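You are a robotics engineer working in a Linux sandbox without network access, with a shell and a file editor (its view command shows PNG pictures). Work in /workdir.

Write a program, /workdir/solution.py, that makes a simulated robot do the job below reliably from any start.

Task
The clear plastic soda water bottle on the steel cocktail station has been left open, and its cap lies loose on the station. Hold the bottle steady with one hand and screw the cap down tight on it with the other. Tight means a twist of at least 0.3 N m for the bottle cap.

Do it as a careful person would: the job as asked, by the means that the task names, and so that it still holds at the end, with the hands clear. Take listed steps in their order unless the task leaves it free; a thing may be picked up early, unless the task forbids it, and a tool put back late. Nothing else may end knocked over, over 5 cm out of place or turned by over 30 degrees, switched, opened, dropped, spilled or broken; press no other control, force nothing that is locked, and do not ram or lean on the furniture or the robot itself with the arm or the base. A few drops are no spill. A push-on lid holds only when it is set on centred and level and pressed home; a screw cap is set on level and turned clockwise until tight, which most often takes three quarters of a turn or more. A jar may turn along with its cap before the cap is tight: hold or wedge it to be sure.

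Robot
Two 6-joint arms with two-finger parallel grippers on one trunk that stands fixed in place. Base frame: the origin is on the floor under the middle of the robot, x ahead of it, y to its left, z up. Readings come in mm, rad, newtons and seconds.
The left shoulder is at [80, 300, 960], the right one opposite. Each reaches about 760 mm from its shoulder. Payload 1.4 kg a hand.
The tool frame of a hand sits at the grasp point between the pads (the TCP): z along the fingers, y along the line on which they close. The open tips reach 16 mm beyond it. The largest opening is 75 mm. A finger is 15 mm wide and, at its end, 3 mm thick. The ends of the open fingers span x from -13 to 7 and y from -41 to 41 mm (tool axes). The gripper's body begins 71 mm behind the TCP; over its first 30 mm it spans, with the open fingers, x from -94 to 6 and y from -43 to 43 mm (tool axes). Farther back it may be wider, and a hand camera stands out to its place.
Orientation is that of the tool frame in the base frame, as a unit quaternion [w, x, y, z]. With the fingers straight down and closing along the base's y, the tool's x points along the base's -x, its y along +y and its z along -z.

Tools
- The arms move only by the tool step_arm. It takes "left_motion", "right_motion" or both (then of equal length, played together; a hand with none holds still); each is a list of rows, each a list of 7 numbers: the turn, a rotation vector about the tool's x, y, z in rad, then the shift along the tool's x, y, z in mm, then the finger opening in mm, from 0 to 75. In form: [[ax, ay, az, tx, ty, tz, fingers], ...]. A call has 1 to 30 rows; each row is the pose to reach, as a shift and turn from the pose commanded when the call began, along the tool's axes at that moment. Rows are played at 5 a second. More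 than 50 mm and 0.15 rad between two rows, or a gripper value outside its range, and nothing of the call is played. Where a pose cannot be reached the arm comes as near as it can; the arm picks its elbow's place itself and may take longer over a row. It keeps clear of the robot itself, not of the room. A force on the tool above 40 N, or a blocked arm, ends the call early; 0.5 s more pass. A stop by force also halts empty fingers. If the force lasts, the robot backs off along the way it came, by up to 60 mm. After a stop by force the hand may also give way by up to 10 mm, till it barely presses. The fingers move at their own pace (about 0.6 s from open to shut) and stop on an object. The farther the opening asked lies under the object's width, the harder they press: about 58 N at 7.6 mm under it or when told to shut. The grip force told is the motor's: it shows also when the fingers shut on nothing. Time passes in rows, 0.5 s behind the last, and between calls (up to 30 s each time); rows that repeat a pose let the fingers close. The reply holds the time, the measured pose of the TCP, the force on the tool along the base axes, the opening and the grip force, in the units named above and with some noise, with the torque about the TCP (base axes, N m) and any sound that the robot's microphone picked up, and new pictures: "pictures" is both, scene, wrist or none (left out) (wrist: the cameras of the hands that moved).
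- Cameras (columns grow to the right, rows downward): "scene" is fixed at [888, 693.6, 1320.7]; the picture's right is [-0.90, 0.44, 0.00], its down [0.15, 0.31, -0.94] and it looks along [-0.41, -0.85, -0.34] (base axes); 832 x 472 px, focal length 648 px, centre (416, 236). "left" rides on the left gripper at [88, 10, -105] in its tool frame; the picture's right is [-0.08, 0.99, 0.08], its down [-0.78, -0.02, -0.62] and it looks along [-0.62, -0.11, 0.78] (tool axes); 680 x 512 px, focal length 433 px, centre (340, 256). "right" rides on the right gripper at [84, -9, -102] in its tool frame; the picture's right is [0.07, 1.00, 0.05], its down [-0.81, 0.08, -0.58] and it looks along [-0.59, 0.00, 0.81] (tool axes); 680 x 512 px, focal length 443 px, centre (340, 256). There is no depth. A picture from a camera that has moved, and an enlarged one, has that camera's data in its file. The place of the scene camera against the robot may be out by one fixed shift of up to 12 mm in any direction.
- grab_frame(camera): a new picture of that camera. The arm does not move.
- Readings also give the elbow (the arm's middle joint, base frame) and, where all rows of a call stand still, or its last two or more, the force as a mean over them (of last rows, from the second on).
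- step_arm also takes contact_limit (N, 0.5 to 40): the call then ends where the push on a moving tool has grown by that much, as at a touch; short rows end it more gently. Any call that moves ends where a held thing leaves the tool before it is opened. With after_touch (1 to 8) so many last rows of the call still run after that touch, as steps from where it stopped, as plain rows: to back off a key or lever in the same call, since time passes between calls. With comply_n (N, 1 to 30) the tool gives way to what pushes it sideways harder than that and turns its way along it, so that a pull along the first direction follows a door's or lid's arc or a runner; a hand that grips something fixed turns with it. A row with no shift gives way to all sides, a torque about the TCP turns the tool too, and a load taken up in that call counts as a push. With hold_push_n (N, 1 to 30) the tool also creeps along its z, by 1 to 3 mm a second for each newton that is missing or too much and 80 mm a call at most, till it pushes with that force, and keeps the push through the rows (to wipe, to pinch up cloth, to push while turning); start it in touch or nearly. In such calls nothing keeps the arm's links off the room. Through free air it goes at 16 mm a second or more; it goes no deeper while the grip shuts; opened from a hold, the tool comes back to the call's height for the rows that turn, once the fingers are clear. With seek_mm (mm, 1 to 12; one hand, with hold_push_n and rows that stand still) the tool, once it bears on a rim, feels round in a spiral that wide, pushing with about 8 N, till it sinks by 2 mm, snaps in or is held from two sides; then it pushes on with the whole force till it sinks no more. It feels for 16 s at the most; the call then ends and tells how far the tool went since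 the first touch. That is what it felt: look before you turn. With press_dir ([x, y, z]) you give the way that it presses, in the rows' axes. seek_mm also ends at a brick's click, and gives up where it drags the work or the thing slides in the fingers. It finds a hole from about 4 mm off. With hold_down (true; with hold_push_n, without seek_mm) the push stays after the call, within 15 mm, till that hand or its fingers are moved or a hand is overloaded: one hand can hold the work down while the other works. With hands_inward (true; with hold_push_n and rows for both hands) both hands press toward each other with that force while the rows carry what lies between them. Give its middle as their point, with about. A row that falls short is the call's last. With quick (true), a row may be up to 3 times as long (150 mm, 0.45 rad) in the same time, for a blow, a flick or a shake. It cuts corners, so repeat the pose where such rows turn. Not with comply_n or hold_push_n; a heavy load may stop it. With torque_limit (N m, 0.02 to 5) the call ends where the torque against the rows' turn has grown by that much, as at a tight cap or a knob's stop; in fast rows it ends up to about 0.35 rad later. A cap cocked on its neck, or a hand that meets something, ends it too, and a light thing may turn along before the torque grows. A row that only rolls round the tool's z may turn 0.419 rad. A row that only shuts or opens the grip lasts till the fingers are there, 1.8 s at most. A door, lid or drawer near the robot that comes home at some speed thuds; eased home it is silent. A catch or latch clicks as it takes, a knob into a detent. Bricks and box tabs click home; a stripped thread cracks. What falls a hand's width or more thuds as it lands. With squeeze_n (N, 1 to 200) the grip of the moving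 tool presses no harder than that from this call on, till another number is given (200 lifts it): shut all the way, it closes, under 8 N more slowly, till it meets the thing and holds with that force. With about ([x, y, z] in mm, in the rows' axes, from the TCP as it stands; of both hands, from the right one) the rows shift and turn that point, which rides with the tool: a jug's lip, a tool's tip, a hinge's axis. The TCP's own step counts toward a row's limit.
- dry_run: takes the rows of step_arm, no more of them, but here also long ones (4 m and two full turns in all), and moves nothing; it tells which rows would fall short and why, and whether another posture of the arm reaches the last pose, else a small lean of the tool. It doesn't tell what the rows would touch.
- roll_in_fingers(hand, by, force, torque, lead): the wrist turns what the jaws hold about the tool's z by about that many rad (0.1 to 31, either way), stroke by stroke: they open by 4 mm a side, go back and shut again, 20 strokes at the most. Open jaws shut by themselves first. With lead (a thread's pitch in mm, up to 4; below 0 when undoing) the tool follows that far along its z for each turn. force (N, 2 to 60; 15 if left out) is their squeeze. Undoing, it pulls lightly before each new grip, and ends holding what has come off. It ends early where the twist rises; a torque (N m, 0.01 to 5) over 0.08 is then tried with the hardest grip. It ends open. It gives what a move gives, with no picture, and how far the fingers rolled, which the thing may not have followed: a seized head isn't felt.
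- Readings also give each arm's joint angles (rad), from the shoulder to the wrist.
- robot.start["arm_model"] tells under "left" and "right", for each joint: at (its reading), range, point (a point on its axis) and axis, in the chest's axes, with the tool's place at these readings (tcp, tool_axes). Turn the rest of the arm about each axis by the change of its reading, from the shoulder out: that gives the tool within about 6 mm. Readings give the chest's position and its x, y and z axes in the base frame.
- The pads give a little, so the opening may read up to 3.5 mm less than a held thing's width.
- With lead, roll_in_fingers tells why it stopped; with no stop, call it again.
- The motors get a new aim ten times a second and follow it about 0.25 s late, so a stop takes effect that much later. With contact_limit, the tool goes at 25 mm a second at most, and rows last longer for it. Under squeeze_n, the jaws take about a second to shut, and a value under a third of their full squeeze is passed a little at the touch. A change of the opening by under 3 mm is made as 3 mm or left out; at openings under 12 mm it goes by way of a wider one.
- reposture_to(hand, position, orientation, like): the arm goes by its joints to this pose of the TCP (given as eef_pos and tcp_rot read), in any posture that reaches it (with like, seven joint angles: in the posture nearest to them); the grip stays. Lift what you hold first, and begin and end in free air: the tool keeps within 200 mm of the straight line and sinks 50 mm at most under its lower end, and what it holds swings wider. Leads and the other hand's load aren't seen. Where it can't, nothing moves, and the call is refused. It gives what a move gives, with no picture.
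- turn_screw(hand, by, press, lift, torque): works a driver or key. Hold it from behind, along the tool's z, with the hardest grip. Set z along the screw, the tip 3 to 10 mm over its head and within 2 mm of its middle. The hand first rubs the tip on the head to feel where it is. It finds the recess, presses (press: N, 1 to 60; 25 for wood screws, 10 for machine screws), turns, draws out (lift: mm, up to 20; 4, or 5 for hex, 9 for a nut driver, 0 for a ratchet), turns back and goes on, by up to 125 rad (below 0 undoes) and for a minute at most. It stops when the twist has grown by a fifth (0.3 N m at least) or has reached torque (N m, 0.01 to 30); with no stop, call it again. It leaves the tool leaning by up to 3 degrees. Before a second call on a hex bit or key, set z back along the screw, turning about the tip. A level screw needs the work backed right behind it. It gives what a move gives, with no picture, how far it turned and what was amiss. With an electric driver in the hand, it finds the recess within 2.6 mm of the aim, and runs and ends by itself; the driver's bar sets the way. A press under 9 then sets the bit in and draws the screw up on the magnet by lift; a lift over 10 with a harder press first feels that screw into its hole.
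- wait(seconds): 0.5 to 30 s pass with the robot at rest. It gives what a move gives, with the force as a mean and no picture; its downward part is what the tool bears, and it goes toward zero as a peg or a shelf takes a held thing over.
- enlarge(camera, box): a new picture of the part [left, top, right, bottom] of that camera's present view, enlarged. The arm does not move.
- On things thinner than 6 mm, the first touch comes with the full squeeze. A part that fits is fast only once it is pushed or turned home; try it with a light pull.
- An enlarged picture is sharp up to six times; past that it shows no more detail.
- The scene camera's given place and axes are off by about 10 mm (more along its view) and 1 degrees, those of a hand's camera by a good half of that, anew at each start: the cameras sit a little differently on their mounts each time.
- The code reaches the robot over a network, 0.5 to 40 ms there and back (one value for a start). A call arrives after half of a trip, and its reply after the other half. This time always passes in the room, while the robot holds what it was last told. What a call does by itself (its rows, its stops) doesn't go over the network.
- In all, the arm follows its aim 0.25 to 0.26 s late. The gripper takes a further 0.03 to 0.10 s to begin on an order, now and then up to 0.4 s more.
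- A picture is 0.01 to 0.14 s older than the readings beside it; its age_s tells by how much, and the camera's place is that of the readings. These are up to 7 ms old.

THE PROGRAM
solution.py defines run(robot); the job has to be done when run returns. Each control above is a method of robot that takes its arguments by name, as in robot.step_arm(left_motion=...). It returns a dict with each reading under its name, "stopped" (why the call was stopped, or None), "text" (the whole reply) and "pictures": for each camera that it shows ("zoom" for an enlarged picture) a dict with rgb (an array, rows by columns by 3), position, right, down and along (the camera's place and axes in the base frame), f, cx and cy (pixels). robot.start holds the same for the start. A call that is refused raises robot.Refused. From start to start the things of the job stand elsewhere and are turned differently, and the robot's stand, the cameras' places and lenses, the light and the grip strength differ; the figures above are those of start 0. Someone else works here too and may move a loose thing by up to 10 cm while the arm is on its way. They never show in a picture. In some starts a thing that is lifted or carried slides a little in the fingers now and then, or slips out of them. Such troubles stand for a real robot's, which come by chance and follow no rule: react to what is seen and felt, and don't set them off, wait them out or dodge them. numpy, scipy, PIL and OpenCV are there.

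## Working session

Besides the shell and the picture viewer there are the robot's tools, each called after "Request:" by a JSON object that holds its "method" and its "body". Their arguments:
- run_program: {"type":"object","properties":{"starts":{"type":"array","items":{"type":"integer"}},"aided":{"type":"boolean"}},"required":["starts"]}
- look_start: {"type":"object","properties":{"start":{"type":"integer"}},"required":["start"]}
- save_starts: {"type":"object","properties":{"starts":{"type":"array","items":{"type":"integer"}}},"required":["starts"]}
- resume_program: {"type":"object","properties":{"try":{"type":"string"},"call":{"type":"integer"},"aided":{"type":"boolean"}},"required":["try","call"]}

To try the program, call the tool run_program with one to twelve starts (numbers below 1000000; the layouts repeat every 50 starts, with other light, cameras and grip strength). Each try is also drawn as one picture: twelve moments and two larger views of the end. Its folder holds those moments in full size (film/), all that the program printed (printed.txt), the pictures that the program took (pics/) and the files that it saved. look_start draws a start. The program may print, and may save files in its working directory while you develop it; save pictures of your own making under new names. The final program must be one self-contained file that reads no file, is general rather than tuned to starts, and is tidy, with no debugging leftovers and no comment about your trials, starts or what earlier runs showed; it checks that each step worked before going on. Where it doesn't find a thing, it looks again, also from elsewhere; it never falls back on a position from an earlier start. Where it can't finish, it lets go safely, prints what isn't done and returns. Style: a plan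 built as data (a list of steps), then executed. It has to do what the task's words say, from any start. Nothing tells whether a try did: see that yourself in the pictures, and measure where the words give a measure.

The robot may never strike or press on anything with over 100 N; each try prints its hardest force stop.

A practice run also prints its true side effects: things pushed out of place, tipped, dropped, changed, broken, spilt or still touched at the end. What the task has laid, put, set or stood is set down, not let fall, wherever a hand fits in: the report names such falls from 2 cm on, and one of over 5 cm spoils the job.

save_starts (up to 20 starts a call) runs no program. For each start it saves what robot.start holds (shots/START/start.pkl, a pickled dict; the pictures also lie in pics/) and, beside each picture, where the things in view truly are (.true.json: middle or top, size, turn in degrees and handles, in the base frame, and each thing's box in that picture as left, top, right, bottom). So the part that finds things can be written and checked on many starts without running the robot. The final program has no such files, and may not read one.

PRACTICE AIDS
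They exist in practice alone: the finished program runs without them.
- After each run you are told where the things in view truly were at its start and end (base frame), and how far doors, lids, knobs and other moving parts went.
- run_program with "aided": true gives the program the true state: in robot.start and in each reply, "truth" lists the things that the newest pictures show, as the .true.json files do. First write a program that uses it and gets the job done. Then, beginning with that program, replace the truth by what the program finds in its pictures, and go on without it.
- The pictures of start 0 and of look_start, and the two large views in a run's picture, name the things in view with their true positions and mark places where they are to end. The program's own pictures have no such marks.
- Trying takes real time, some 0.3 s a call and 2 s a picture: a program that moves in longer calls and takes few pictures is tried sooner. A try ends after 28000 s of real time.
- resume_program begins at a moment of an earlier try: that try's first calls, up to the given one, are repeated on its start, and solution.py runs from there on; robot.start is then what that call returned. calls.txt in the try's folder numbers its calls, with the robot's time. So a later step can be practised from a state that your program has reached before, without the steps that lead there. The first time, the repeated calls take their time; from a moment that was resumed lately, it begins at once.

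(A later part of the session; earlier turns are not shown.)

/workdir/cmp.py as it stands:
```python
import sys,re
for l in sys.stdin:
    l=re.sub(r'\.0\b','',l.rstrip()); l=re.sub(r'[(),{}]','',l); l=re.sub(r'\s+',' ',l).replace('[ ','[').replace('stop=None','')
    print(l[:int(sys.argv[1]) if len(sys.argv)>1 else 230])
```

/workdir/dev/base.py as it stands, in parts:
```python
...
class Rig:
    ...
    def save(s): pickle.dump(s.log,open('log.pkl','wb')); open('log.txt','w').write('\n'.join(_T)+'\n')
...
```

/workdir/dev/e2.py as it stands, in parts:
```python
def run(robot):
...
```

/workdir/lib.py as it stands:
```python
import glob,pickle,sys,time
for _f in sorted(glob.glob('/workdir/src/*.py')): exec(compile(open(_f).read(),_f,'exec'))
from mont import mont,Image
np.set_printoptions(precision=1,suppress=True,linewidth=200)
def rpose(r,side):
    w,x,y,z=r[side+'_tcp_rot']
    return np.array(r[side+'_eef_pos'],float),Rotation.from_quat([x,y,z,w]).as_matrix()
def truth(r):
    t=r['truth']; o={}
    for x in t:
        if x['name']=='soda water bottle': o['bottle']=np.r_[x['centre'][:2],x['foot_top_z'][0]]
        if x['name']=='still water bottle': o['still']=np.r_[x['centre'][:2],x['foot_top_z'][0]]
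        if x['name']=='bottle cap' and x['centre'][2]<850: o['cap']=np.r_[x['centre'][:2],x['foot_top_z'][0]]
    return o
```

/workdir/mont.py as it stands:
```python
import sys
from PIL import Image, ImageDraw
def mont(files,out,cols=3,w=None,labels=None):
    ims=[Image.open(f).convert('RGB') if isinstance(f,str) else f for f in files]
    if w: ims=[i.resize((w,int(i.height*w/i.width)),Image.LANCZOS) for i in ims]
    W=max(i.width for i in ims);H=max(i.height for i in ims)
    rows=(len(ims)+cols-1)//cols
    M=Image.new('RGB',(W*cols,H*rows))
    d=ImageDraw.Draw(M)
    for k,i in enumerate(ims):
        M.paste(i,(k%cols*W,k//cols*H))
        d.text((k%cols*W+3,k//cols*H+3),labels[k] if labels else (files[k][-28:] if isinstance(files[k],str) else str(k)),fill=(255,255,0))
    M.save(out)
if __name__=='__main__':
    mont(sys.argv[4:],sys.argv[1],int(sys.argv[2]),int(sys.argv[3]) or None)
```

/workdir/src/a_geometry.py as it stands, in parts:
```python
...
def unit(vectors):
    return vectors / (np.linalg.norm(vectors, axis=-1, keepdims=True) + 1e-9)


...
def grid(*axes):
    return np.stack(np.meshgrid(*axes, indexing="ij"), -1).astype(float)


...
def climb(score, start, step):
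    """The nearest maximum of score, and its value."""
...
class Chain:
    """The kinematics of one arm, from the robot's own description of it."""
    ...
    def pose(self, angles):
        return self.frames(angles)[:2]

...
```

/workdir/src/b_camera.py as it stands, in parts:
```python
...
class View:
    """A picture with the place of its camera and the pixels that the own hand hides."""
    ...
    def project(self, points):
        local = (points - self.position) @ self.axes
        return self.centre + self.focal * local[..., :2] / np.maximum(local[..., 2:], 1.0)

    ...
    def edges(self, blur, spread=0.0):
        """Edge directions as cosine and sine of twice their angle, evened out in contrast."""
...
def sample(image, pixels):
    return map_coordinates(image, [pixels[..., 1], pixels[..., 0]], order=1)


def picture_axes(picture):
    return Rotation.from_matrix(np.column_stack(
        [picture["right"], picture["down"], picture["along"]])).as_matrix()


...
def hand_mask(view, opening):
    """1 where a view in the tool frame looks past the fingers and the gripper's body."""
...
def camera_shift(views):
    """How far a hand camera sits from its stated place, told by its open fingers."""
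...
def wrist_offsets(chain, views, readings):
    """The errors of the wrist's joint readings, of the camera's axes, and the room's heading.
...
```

```bash
cd /workdir && cat > m1.py <<'E'
from lib import *
ims=[]
for n in (0,34,66):
    L=pickle.load(open(f'runs/007_start{n}/log.pkl','rb'))
    print([t for t,r in L])
    for i,h in ((1,'left'),(2,'left'),(3,'right'),(5,'right'),(7,'right'),(6,'left')):
        ims.append(Image.fromarray(L[i][1]['pictures'][h]['rgb']))
mont(ims,'pics/m.png',3,560)
E
python3 m1.py; cat dev/e4.py dev/e3.py | head -150
```

```text
['start', 'survey', 'survey', 'survey', 'survey', 'near', 'near2', 'near3']
['start', 'survey', 'survey', 'survey', 'survey', 'near', 'near2', 'near3']
['start', 'survey', 'survey', 'survey', 'survey', 'near', 'near2', 'near3']
def run(robot):
    g=Rig(robot)
    def st(tag):
        pm=pose(g.last,'left')[0]
        say('   ',tag,'B',brief(find(g.last,'soda water bottle')),'C',brief(find(g.last,'bottle cap',pm)),'RT',g.last['right_ft_torque'])
    def turn(a,c,tag,n=8,dz=0,**kw):
        p0,R0=g.cmd['left']; rows=[]
        for k in range(1,n+1):
            Q=rv([0,0,a*k/n]); p=c+Q@(p0-c)+[0,0,dz*k/n]; R=Q@R0
            rows.append([float(x) for x in (*vr(R0.T@R),*(R0.T@(p-p0)),g.grip['left'])])
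        g.cmd['left']=(p,R)
        return g.note(tag,robot.step_arm(left_motion=rows+[rows[-1]],**kw),['left'])
    try:
        st('start')
        for i in range(7):
            p,R=g.cmd['left']; g.move({'left':(p-[0,0,4],R,None)},'down'); st('down')
        g.grab('left','down')
        for k in range(16):
            c=pose(g.last,'left')[0]
            turn(D(-18 if k==0 else -40),c,'turn',dz=-.3); st('turn')
            if k%4==0: g.grab('left','turn')
            g.move({'left':(*g.cmd['left'],55)},'open'); st('open')
            turn(D(40),c,'back'); st('back')
            g.move({'left':(*g.cmd['left'],0)},'shut',rest=2); st('shut')
    finally: g.save()
def run(robot):
    g=Rig(robot)
    def st(tag):
        pm=pose(g.last,'left')[0]
        say('   ',tag,'B',brief(find(g.last,'soda water bottle')),'C',brief(find(g.last,'bottle cap',pm)))
    try:
        B=find(robot.start,'soda water bottle'); z=B['foot_top_z'][0]; b=np.array(B['centre'])
        c=np.array([x for x in things(robot.start) if x['name']=='bottle cap' and x['centre'][2]<z+50][0]['centre'])
        T=D(78)
        R=tool(D(-8),T); Rr=tool(heading('right',b),D(85))
        hold=np.r_[b[:2],z+118]
        g.move({'left':(c+[0,0,30]-110*R[:,2],R,75),'right':(hold-110*Rr[:,2],Rr,75)},'up',pictures='wrist')
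        g.go('left',c+[0,0,12]-40*R[:,2],R,75,'pre')
        g.grab('left','pre')
        g.go('left',c+[0,0,12],R,75,'at',mm=10)
        g.go('left',c+[0,0,2],R,75,'at',mm=10,fix=2)
        g.grab('left','at')
        g.go('left',*g.cmd['left'],0,'shut',fix=0,rest=2,squeeze_n=25); st('shut')
        g.go('left',c+[0,0,60],R,None,'lift',fix=0,mm=15)
        g.grab('left','lift'); st('lift')
        g.go('right',hold-50*Rr[:,2],Rr,75,'pre',mm=15)
        g.go('right',hold,Rr,75,'at',mm=10); st('at')
        g.grab('right','at')
        g.go('right',*g.cmd['right'],0,'shut',fix=0,rest=2,squeeze_n=20); st('shut')
        g.go('left',np.r_[c[:2],z+275],R,None,'lift',fix=0)
        R=tool(heading('left',b)+D(5),T)
        p=np.r_[b[:2],z+275]
        g.go('left',p,R,None,'over',mm=20); st('over')
        g.grab('left','over')
        for i in range(5):
            B=find(g.last,'soda water bottle'); pm,Rm=pose(g.last,'left'); C=find(g.last,'bottle cap',pm)
            d=np.r_[B['centre'][:2],B['foot_top_z'][1]+11+8]-C['centre']
            g.move({'left':(g.cmd['left'][0]+d,g.cmd['left'][1],None)},'servo'); st('servo')
        g.grab('left','hover'); g.grab('right','hover'); g.grab('scene','hover')
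        g.zoom('left',[210,110,470,306],'hover')
    finally: g.save()
```

View /workdir/pics/m.png

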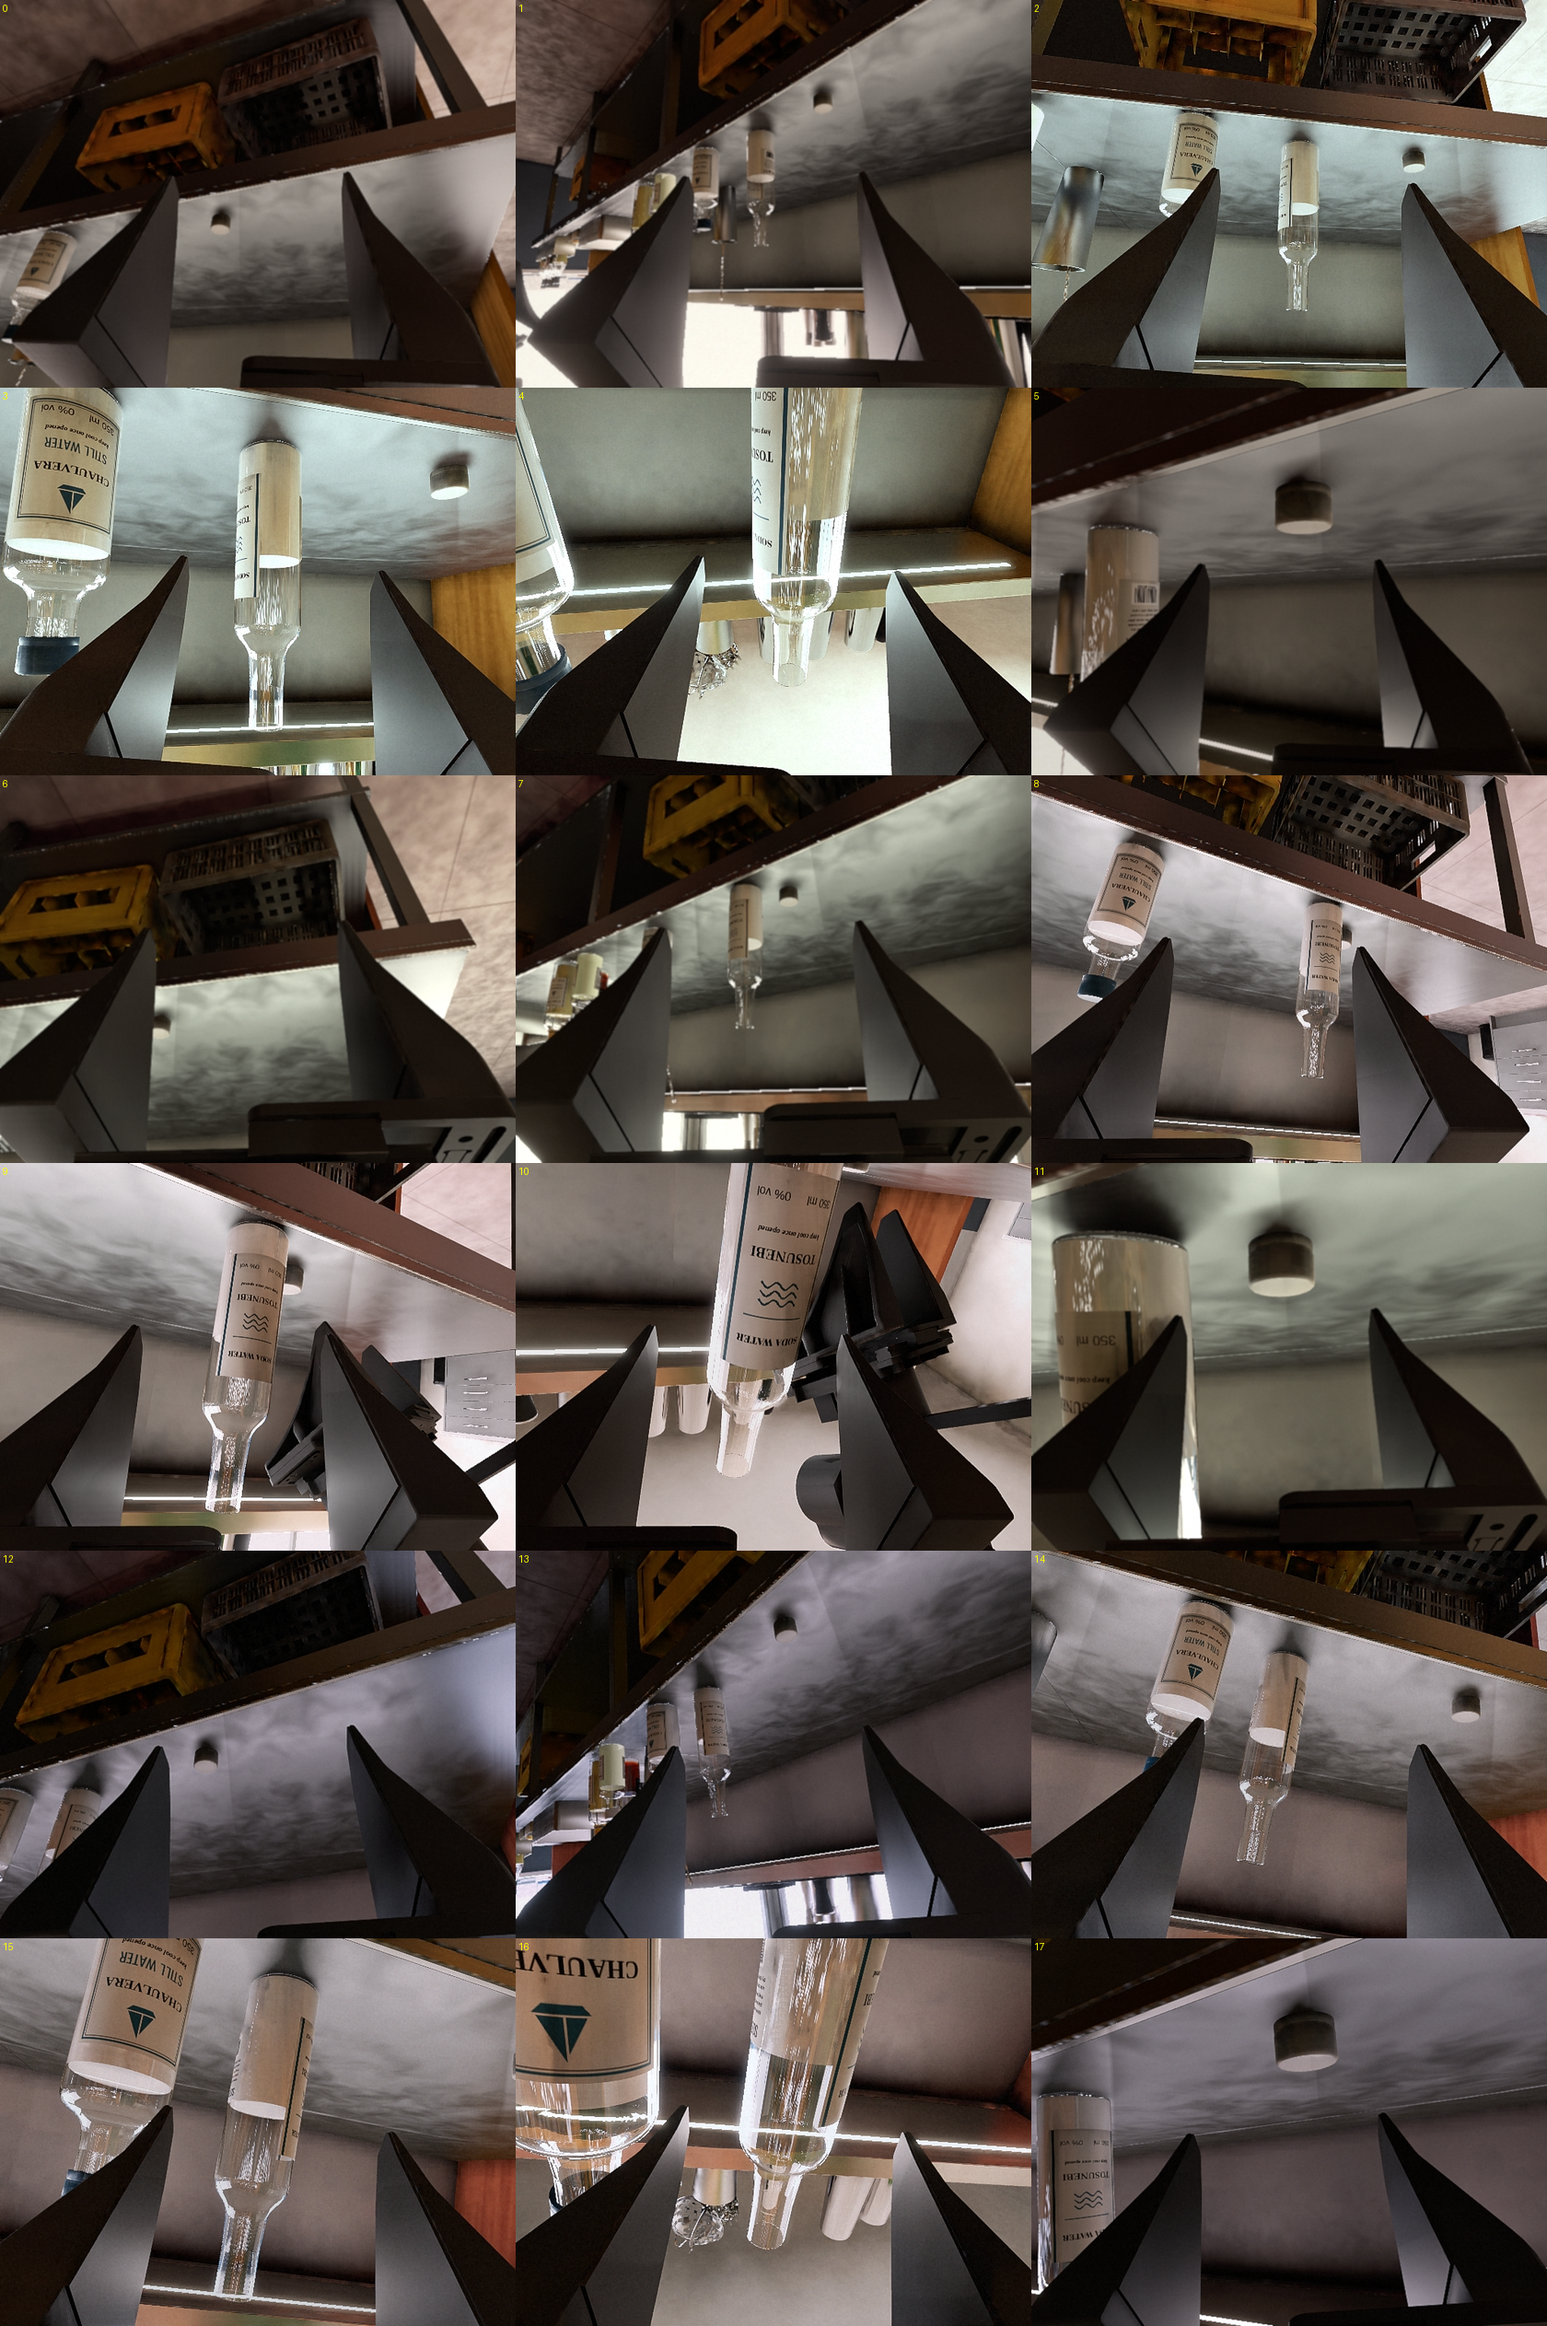

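```bash
cd /workdir && grep -E "^(servo|over)" runs/005_start7/log.txt | python3 cmp.py 130; grep -E "^(servo|over)" runs/005_start5/log.txt | python3 cmp.py 130; head -40 runs/006_start7/log.txt | python3 cmp.py 210; python3 - <<'E'
import pickle
L=pickle.load(open('/workdir/runs/007_start0/log.pkl','rb'))
r=L[2][1]
print({k:v for k,v in r.items() if k not in('pictures','truth','text')})
print({k:v for k,v in r['pictures']['left'].items() if k!='rgb'})
E
```

```text
over l t=28.9 p=[649.5 -58.2 1065.4] dp=[1.5 3.8 5.4] dR=[-0.6 -0.8 0.4] F=[-11.2 7.7 -3.4] T=[-0.11 -0.05 0.03] o=36.3 g=21.9 
over+ l t=29.9 p=[648.4 -62.6 1061.3] dp=[1.9 3.2 6.7] dR=[-0.4 -0.5 0.3] F=[3.4 -1.4 1.4] T=[0.09 0.03 0.07] o=36.3 g=21.9 
servo l t=30.9 p=[649.4 -63.6 1047.6] dp=[0.9 2.2 9. ] dR=[-0.4 -0.5 0.3] F=[-0.3 -0.2 1.5] T=[0.03 0.05 0.01] o=36.3 g=21.9 
servo l t=31.8 p=[649.8 -62.8 1042.8] dp=[0.3 2. 7.2] dR=[-0.3 -0.3 0.4] F=[0.3 -0.1 2.1] T=[0.03 0.07 0.05] o=36.3 g=21.9 
servo l t=32.8 p=[650.2 -62.3 1042.4] dp=[-0.3 1.5 4.8] dR=[-0.3 -0.2 0.2] F=[-7. 3.1 -1.4] T=[-0.04 -0.01 0.04] o=36.3 g=21.8 
servo l t=33.7 p=[650.6 -62.1 1045. ] dp=[-0.9 0.7 5.4] dR=[-0.4 -0.5 0.3] F=[-6.3 4.4 -1.5] T=[-0.01 -0.08 0.03] o=36.3 g=22.2 
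servo l t=34.7 p=[650.8 -62.3 1044.2] dp=[-1.7 -1.5 5.6] dR=[-0.4 -0.4 0.2] F=[-2.8 1.3 1.1] T=[0.02 -0.02 0.07] o=36.3 g=21.9 
over l t=29.2 p=[575.5 -103.8 1060.8] dp=[0.5 3.2 4.8] dR=[-0.5 -0.3 0.7] F=[-4.8 4.5 -1.8] T=[-0.11 -0.01 0.05] o=33.6 g=21.2 
over+ l t=30.1 p=[575.2 -106.3 1055.4] dp=[0.7 3.9 4.2] dR=[-0.7 -0.1 0.6] F=[-4.6 4.4 -0.9] T=[-0.05 -0.02 0] o=33.6 g=21.4 
servo l t=31.1 p=[577. -122.1 1049.2] dp=[0.5 2.1 5. ] dR=[-0.7 -0.2 0.2] F=[-5.4 4.6 -1.5] T=[-0.07 -0.03 -0.02] o=33.6 g=21.8 
servo l t=32 p=[577.4 -121.7 1049.2] dp=[0.9 0.5 5. ] dR=[-0.7 -0.2 0.2] F=[-0.6 1.1 -0.6] T=[-0.04 -0.03 -0.01] o=33.6 g=22.1 
servo l t=33 p=[577.4 -120.9 1047.5] dp=[0.9 -0.7 3.3] dR=[-0.6 -0.1 0.1] F=[1.7 -2.2 1.3] T=[-0.01 0.01 -0.02] o=33.6 g=21.2 
servo l t=33.9 p=[578.1 -120. 1047.4] dp=[0.6 -0.8 1.2] dR=[-0.6 -0.1 0.3] F=[-0.5 -0.5 -0.6] T=[-0.06 -0.01 -0.04] o=33.6 g=21.8 
servo l t=34.9 p=[578. -118.9 1046.1] dp=[-0.5 -0.7 -2.1] dR=[-0.4 0.2 0.2] F=[-2. 0.5 -1.4] T=[-0.11 -0.08 0.02] o=33.6 g=21.8 
 start B [649 -64 903] -120 1 [785 1022] C [648 -66 1041] 98 1 [1029 1052] RT [0 -0.02 0.02]
down l t=35.8 p=[650.9 -62.1 1042.6] dp=[0. -0.2 2.5] dR=[0. 0. 0.] F=[0.5 -1.1 1.2] T=[0.01 0.03 0.06] o=36.3 g=21.6 
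 down B [649 -64 903] -120 1 [785 1022] C [648 -66 1039] 98 1 [1028 1051] RT [0.02 0.02 0.06]
down l t=36.8 p=[650.7 -62. 1038.3] dp=[-0.2 -0.1 2.2] dR=[0. 0.1 0. ] F=[0.1 -0.9 1.5] T=[0.05 0.08 0.04] o=36.3 g=21.8 
 down B [649 -64 903] -120 1 [785 1022] C [648 -66 1035] 98 1 [1023 1046] RT [0 0.01 0.04]
down l t=37.7 p=[650.9 -62.1 1035.4] dp=[0. -0.2 3.3] dR=[-0. -0.1 0. ] F=[1.5 -1.2 1.2] T=[-0.01 0.01 0.01] o=36.3 g=21.9 
 down B [649 -64 903] -120 1 [785 1022] C [648 -66 1032] 98 1 [1020 1043] RT [0.03 0.02 0.02]
down l t=38.6 p=[651.5 -61.9 1033.7] dp=[0.6 0. 5.6] dR=[-0.4 -0.5 -0. ] F=[2.6 -1.7 2.3] T=[0.02 0.06 -0.01] o=36.3 g=21.6 
 down B [649 -64 903] -120 1 [785 1022] C [649 -66 1030] 98 0 [1019 1041] RT [0.04 -0.1 -0.07]
down l t=39.6 p=[651.5 -61.9 1030.9] dp=[0.6 0. 6.8] dR=[-0.4 -0.5 -0. ] F=[1. -1.1 2.1] T=[0.02 0.01 0.01] o=36.3 g=21.9 
 down B [649 -64 903] -120 1 [785 1022] C [649 -66 1028] 98 0 [1016 1039] RT [0.04 -0.05 -0.01]
down l t=40.5 p=[651.5 -62.2 1028.1] dp=[0.6 -0.3 8. ] dR=[-0.4 -0.7 -0.1] F=[0.2 -1.2 1.9] T=[-0.01 0.04 0.05] o=36.3 g=22.1 
 down B [649 -64 903] -120 1 [785 1022] C [649 -66 1025] 98 0 [1014 1036] RT [-0.03 -0.03 0]
down l t=41.5 p=[651.5 -62. 1024.6] dp=[0.6 -0.1 8.5] dR=[-0.5 -0.6 0. ] F=[0. -0.9 2. ] T=[0.01 0.04 0.01] o=36.3 g=21.8 
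 down B [649 -64 903] -120 1 [785 1021] C [649 -66 1021] 98 0 [1010 1033] RT [0 -0.05 0.01]
turn l t=43.9 p=[650.8 -61.5 1020.4] dp=[-0.2 0.2 4.6] dR=[-0.2 -0.3 0.4] F=[-0.1 0.2 0.4] T=[0.02 -0.02 0.05] o=36 g=20.9 
 turn B [649 -65 903] -121 1 [785 1021] C [650 -67 1016] 80 1 [1005 1028] RT [-0.03 -0.08 -0.03]
open l t=45.1 p=[650.8 -61.5 1020.1] dp=[-0.2 0.2 4.3] dR=[-0.2 -0.2 0.1] F=[-7.1 3.5 -0.1] T=[-0.02 -0.02 0.03] o=55.1 g=0 
 open B [649 -65 903] -121 1 [785 1021] C [650 -67 1016] 80 1 [1005 1028] RT [-0.02 -0.03 0]
back l t=47.4 p=[653. -58.6 1015.6] dp=[2.1 3.5 -0.2] dR=[0.4 -0.2 -0.4] F=[-5.5 4.5 -0.8] T=[0.02 -0.01 -0.06] o=55.1 g=0.1 
 back B [649 -65 903] -121 1 [785 1021] C [650 -67 1016] 80 1 [1005 1028] RT [0 -0.01 -0.04]
shut l t=49.6 p=[652.2 -60.6 1015.6] dp=[1.3 1.5 -0.2] dR=[0.1 0.1 -0.7] F=[-4.2 3.3 0.1] T=[0.06 0.02 -0.04] o=37.3 g=21.8 
 shut B [649 -63 903] -121 0 [785 1021] C [649 -63 1016] 80 0 [1005 1027] RT [-0.04 -0.07 0.02]
turn l t=51.9 p=[651.4 -59.9 1016.4] dp=[1.2 1. 0.9] dR=[-0.1 -0.2 0.7] F=[-5.9 2.7 -0.1] T=[-0.13 -0.1 0.03] o=37.3 g=21.4 
 turn B [649 -65 903] -121 1 [785 1021] C [651 -65 1016] 42 1 [1004 1027] RT [0.02 -0.04 0.03]
open l t=53.1 p=[650. -61.3 1016.7] dp=[-0.2 -0.4 1.2] dR=[-0.3 -0.1 -0.1] F=[-4.5 1.7 -0.1] T=[-0.04 0 0.02] o=55.4 g=0.2 
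 open B [649 -65 903] -121 1 [785 1021] C [651 -65 1016] 42 1 [1004 1027] RT [0.05 -0.1 -0.01]
back l t=55.4 p=[652.5 -59.4 1014.5] dp=[1.6 2.7 -1. ] dR=[0.6 -0.1 -0.4] F=[-6.5 5.5 -0.8] T=[-0.02 -0.01 -0.02] o=55.4 g=0 
 back B [649 -65 903] -121 1 [785 1021] C [651 -65 1016] 42 1 [1004 1027] RT [0.01 -0.02 -0.06]
shut l t=57.5 p=[651.6 -60.3 1014. ] dp=[0.7 1.8 -1.5] dR=[0.3 0.1 -0.5] F=[-1. 0.4 0.5] T=[0.1 0.06 0.07] o=37.6 g=20.7 
 shut B [649 -64 903] -121 1 [785 1021] C [651 -63 1016] 43 1 [1004 1027] RT [-0.03 -0.14 0]
turn l t=59.9 p=[651.6 -60.1 1015. ] dp=[1.7 1.2 -0.2] dR=[-0. -0.2 0.4] F=[-6.6 3.5 -0.7] T=[-0.13 -0.1 0.04] o=37.6 g=20.3 
 turn B [650 -66 903] -122 2 [785 1022] C [654 -67 1016] 4 2 [1004 1027] RT [0.11 -0.03 -0.02]
open l t=61 p=[651.3 -60.4 1015.1] dp=[1.4 0.9 -0.1] dR=[-0.1 -0.1 0.4] F=[-1.4 0.8 0.7] T=[-0.03 0.03 0.09] o=54.8 g=0 
 open B [650 -66 903] -122 2 [785 1022] C [653 -67 1016] 4 2 [1004 1027] RT [0.06 -0.02 -0.06]
back l t=63.5 p=[652.9 -59.7 1016.3] dp=[2. 2.4 1.1] dR=[-0. -0.2 -0.1] F=[-10.9 10.2 -1.6] T=[-0.02 -0.1 -0.07] o=54.8 g=0.1 
 back B [650 -66 903] -122 2 [785 1022] C [653 -67 1016] 4 2 [1004 1027] RT [0.01 0.04 -0.03]
shut l t=65.6 p=[652.1 -62.1 1017. ] dp=[1.2 0. 1.8] dR=[-0.1 -0.2 -0.5] F=[1. -0.9 1.4] T=[0.08 0.09 -0.01] o=37 g=21.4 
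 shut B [650 -65 903] -121 2 [785 1022] C [653 -64 1016] 5 1 [1004 1027] RT [-0.01 -0.09 -0.03]
turn l t=68 p=[652.3 -60.2 1017.5] dp=[1.1 1.2 2.6] dR=[-0.6 0. 0.5] F=[-7.7 3.2 -0.1] T=[-0.21 -0.1 0.07] o=37 g=21 
{'stopped': None, 'clock': 4.1, 'left_eef_pos': [331.7, 289.8, 1060.1], 'left_tcp_rot': [0.278, 0.309, 0.905, -0.094], 'left_contact_force': [0.9, -1.8, 0.1], 'left_mean force': [1.18, -1.43, 0.72], 'left_ft_torque': [0.02, -0.03, 0.03], 'left_opening': 75.0, 'left_grip_force': 0.1, 'left_joint angles': [-0.106, -0.253, 0.0, 1.768, 1.171, 1.175, -0.672], 'left_elbow': [14.0, 295.1, 1216.1], 'right_eef_pos': [318.6, -290.1, 1065.8], 'right_tcp_rot': [0.25, -0.326, 0.907, 0.095], 'right_contact_force': [0.5, -0.1, -2.1], 'right_mean force': [0.94, 1.18, -1.65], 'right_ft_torque': [-0.05, 0.03, -0.05], 'right_opening': 75.0, 'right_grip_force': 0.0, 'right_joint angles': [-0.098, -0.239, 0.0, 1.714, 1.272, 1.189, -0.712], 'right_elbow': [18.2, -296.1, 1216.0], "left joints allow a turn about the tool's z of": [1.396, -2.967], "right joints allow a turn about the tool's z of": [2.967, -1.396], 'chest position': [-0.1, 0.0, 960.0], 'chest axes': [[1.0, 0.0, 0.0], [0.0, 1.0, 0.0], [0.0, 0.0, 1.0]]}
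{'position': array([ 233.8,  378.6, 1097.7]), 'right': array([ 0.6945,  0.7194, -0.0161]), 'down': array([ 0.2246, -0.1954,  0.9546]), 'along': array([ 0.6835, -0.6666, -0.2972]), 'f': 433.4, 'cx': 340.0, 'cy': 256.0, 'age_s': 0.024}
```

```bash
cd /workdir && cat > src/c_shapes.py <<'E'


# ---------------------------------------------------------------- finding things

class Outline:
    """The edges by which an upright round thing shows in a picture.

    Walls are (radius, height, radius, height, points); rims are (radius, height, side, points)
    with side 1 for the half that faces the camera and -1 for the far half.
    """

    def __init__(self, walls, rims):
        rows = []
        for r0, h0, r1, h1, count in walls:
            for t in (np.arange(count) + 0.5) / count:
                rows += [(r0 + t * (r1 - r0), h0 + t * (h1 - h0), (r1 - r0) / (h1 - h0), side, 0)
                         for side in (1, -1)]
        for radius, height, side, count in rims:
            rows += [(radius, height, 0, 0, angle + (side > 0) * np.pi)
                     for angle in np.linspace(-1.1, 1.1, count)]
        self.radius, self.height, self.slope, self.side, self.angle = np.array(rows).T

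    def pixels(self, view, feet):
        """Where the edges of things standing at feet fall in a view, and which way they run."""
        offset = (feet - view.position)[..., None, :]
        touch = (self.slope * (offset[..., 2] + self.height) - self.radius) / np.maximum(
            np.hypot(offset[..., 0], offset[..., 1]), 1.0)
        angle = (np.arctan2(offset[..., 1], offset[..., 0]) + self.angle
                 + self.side * np.arccos(np.clip(touch, -1, 1)))
        out = np.stack([np.cos(angle), np.sin(angle), 0 * angle], -1)
        points = feet[..., None, :] + out * self.radius[:, None] + UP * self.height[:, None]
        along = np.where(self.side[:, None] != 0, out * self.slope[:, None] + UP,
                         out[..., [1, 0, 2]] * [-1, 1, 0])
        pixels = view.project(points)
        return pixels, unit(view.project(points + 0.1 * along) - pixels)

    def matches(self, view, feet, blur, spread=0.0):
        """For each edge point, how well the picture agrees with it and whether it can be seen."""
        pixels, way = self.pixels(view, feet)
        cosine, sine = (sample(field, pixels) for field in view.edges(blur, spread))
        u, v = way[..., 0], way[..., 1]
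        return cosine * (v * v - u * u) - 2 * sine * u * v, sample(view.free, pixels)

    def score(self, views, feet, blur=1.0, spread=0.0):
        """How well things standing at feet agree with the views: 1 at best, 0 by chance."""
        match, seen = np.sum([np.mean(self.matches(v, feet, blur, spread), -1) for v in views], 0)
        return match / np.maximum(seen, 0.6 * len(views))
E
cat > prep.py <<'E'
from lib import *
# calibrated views for offline work
def calib(L,h,n=5):
    K=Chain(L[0][1],h); V=[];Q=[];P=[]
    for t,r in L:
        if h not in r.get('pictures',{}) or 'left_eef_pos' not in r: continue
        p,R=rpose(r,h); c=r['pictures'][h]
        V.append(View(c,R.T@(c['position']-p),R.T@picture_axes(c))); Q.append(np.array(r[h+'_joint angles'])[K.joints]); P.append((p,R,c))
    sh=camera_shift(V[:n])
    for v in V: v.position=v.position+sh; v.free=hand_mask(v,75)
    d,E,a=wrist_offsets(K,V[:n],Q[:n])
    out=[]
    for v,q,(p,R,c) in zip(V,Q,P):
        p0,R0=K.pose(q); p1,R1=K.pose(q+d)
        pt=p+p1-p0; Rt=R@R0.T@R1
        out.append((c,pt+Rt@v.position,Rt@E@v.axes,v.free.astype(np.uint8)))
    return dict(views=out,d=d,E=E,a=a,sh=sh,q0=Q[0])
if __name__=='__main__':
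    A={}
    for f in sorted(glob.glob('runs/007_*/log.pkl')):
        L=pickle.load(open(f,'rb'))
        A[int(f[14:-8])]=dict(left=calib(L,'left'),right=calib(L,'right'),truth=[truth(r) for t,r in L],start={k:v for k,v in L[0][1].items() if k!='pictures'})
    pickle.dump(A,open('A.pkl','wb'))
E
python3 prep.py; cat >> lib.py <<'E'
def mkviews(D,b=0):
    o=[]
    for c,p,R,fr in D['views']:
        v=View(c,p+b,R); v.free=fr.astype(np.float32); o.append(v)
    return o
def draw(v,items,crop=None,scale=1,gain=True):
    im=v.rgb.astype(np.float32)
    if gain: im=255*(im/255)**0.7
    im=cv2.resize(im.astype(np.uint8),None,fx=scale,fy=scale,interpolation=cv2.INTER_CUBIC)
    for px,col in items:
        for u,w in np.reshape(px,(-1,2)):
            if abs(u)<5000 and abs(w)<5000: cv2.circle(im,(int((u+.5)*scale),int((w+.5)*scale)),1,col,-1)
    im=Image.fromarray(im)
    if crop is not None: im=im.crop([int(c*scale) for c in crop])
    return im.rotate(180)
E
cat > t1.py <<'E'
from lib import *
A=pickle.load(open('A.pkl','rb'))
CAP=Outline([(19,1,19,21,4)],[(19,0,1,7),(19,22,1,7),(19,22,-1,7)])
res={}
for n,D in A.items():
    for h in('left','right'):
        K=Chain(D['start'],h); q=D[h]['q0']; b=K.pose(q)[0]-K.pose(q+D[h]['d'])[0]
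        V=mkviews(D[h],b)[1:5]
        T={}
        for t in D['truth'][:5]: T.update(t)
        t0=time.time(); best=(-1,0)
        for z in np.arange(730,831,8):
            G=grid(np.arange(400,800,6),np.arange(-250,400,6),[z]).reshape(-1,3)
            s=CAP.score(V,G,1.2,2.5)
            if s.max()>best[0]: best=(s.max(),G[s.argmax()])
        x,s1=climb(lambda x:CAP.score(V,x,1.2,2.5),best[1],3)
        x,s=climb(lambda x:CAP.score(V,x,1.2,0),x,1.5)
        print(n,h[0],'b',b,'coarse %.2f %.2f fine %.2f'%(best[0],s1,s),x-T['cap'],[round(float(CAP.score([v],x,1.2)),2) for v in V],'t%.1f'%(time.time()-t0))
        res[n,h]=b-(x-T['cap'])
pickle.dump(res,open('B.pkl','wb'))
E
python3 t1.py
```

```text
0 l b [-9.8 -0.8  1.6] coarse 0.71 0.71 fine 0.39 [  24.1 -180.8  -38.5] [0.0, 0.35, 0.46, 0.36] t2.2
0 r b [ 9.6 -8.9 -2.2] coarse 0.68 0.69 fine 0.35 [  21.9 -171.4  -41.1] [0.3, 0.29, 0.38, 0.44] t2.2
11 l b [-3.9  1.3  0.7] coarse 0.70 0.71 fine 0.37 [  3.7  -4.  -22.6] [0.36, 0.36, 0.37, 0.41] t2.1
11 r b [-8.9 -5.1  1.4] coarse 0.46 0.50 fine 0.33 [ -21.1 -335.6   19.5] [0.3, 0.35, 0.33, 0.35] t2.2
17 l b [ 2.9 -4.  -0.6] coarse 0.82 0.82 fine 0.39 [  2.2  -1.7 -26.1] [0.35, 0.37, 0.37, 0.4] t2.2
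17 r b [ 0.  -4.9 -0. ] coarse 0.58 0.62 fine 0.31 [-11.    8.6 -22. ] [0.26, 0.33, 0.29, 0.37] t2.2
2 l b [ 4.6 -2.  -0.9] coarse 0.54 0.55 fine 0.32 [-29.1  18.2  14.1] [0.0, 0.3, 0.38, 0.28] t2.2
2 r b [-0.4  3.8  0. ] coarse 0.49 0.50 fine 0.27 [ -2.   11.  -26.8] [0.3, 0.28, 0.22, 0.29] t2.2
21 l b [ 4.   1.6 -0.8] coarse 0.64 0.65 fine 0.35 [  2.8  -1.1 -20.9] [0.0, 0.39, 0.3, 0.37] t2.3
21 r b [12.1 -6.9 -2.6] coarse 0.49 0.50 fine 0.26 [  6.2  15.3 -27. ] [0.19, 0.27, 0.24, 0.34] t2.2
23 l b [-16.3   2.9   2.7] coarse 0.61 0.61 fine 0.32 [  2.8 -17.6 -23.7] [0.34, 0.38, 0.22, 0.34] t2.1
23 r b [ 2.7  5.4 -0.7] coarse 0.44 0.45 fine 0.25 [-18.7 -10.4  10.7] [0.0, 0.27, 0.32, 0.17] t2.2
30 l b [ 2.6  2.3 -0.5] coarse 0.58 0.59 fine 0.32 [  0.5 -10.2 -19.4] [0.0, 0.28, 0.32, 0.37] t2.1
30 r b [17.8  1.5 -3.8] coarse 0.57 0.59 fine 0.31 [  -0.2 -228.6  -38.2] [0.33, 0.29, 0.26, 0.35] t2.4
34 l b [ 6.5 -2.4 -1.3] coarse 0.55 0.56 fine 0.29 [ 10.2  -6.4 -26. ] [0.25, 0.39, 0.16, 0.36] t2.2
34 r b [20.   8.7 -4.6] coarse 0.34 0.36 fine 0.21 [-65.4 -60.1 -20.2] [0.3, 0.17, 0.11, 0.28] t2.3
37 l b [-12.5  -0.4   2.2] coarse 0.53 0.58 fine 0.33 [10.6 -1.5 -8.3] [0.01, 0.31, 0.32, 0.47] t2.3
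37 r b [-5.6 -2.5  0.9] coarse 0.57 0.58 fine 0.29 [  5.4  11.6 -27.8] [0.3, 0.32, 0.18, 0.38] t2.1
56 l b [10.1 -3.9 -2.1] coarse 0.58 0.58 fine 0.30 [  8.6 -10.8 -30. ] [0.28, 0.4, 0.13, 0.39] t2.0
56 r b [-0.3 -5.9 -0. ] coarse 0.62 0.63 fine 0.35 [-38.7 -72.5 -22.3] [0.32, 0.28, 0.4, 0.39] t2.1
66 l b [-25.6   2.6   3.2] coarse 0.65 0.66 fine 0.33 [  4.7  -6.2 -22. ] [0.28, 0.37, 0.27, 0.39] t2.2
66 r b [ 8.2  4.3 -1.7] coarse 0.51 0.53 fine 0.28 [  48.1 -223.4  -56.3] [0.25, 0.23, 0.29, 0.36] t2.2
89 l b [-20.7   3.9   3. ] coarse 0.52 0.52 fine 0.28 [  6.5  -3.8 -20.7] [0.26, 0.34, 0.21, 0.32] t2.0
89 r b [-9.7  3.9  1.6] coarse 0.67 0.71 fine 0.39 [ -3.7 -87.6 -28.8] [0.46, 0.39, 0.42, 0.28] t2.1
```

```bash
cd /workdir && cat > t2.py <<'E'
from lib import *
A=pickle.load(open('A.pkl','rb'))
CAP=Outline([(19,1,19,21,4)],[(19,0,1,7),(19,22,1,7),(19,22,-1,7)])
ims=[]
for n in (0,11,17,66):
    D=A[n]
    for h in('left',):
        K=Chain(D['start'],h); q=D[h]['q0']; b=K.pose(q)[0]-K.pose(q+D[h]['d'])[0]
        V=mkviews(D[h],b)[2:8]
        T={}
        for t in D['truth'][:5]: T.update(t)
        print(T)
        for v in V:
            px,w=CAP.pixels(v,T['cap']); c=px.mean(0)
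            ims.append(draw(v,[(px,(255,0,0)),(px+w*1.5,(255,255,0))],[*(c-70),*(c+70)],3))
mont(ims,'pics/m.png',6,260)
v=V[0]; f=v.edges(1.2); Image.fromarray(np.clip(np.stack([f[0],np.abs(f[1]),-f[0]],-1)*255,0,255).astype(np.uint8)).rotate(180).save('pics/e.png')
E
python3 t2.py
```

```text
{'bottle': array([682., -74., 783.]), 'still': array([ 653., -226.,  783.]), 'cap': array([659., 103., 783.])}
{'bottle': array([ 579., -118.,  778.]), 'still': array([ 609., -195.,  778.]), 'cap': array([623., 134., 778.])}
{'bottle': array([495., -70., 784.]), 'still': array([ 445., -253.,  784.]), 'cap': array([519.,  63., 784.])}
{'bottle': array([ 634., -109.,  781.]), 'still': array([ 597., -210.,  781.]), 'cap': array([598., 120., 781.])}
```

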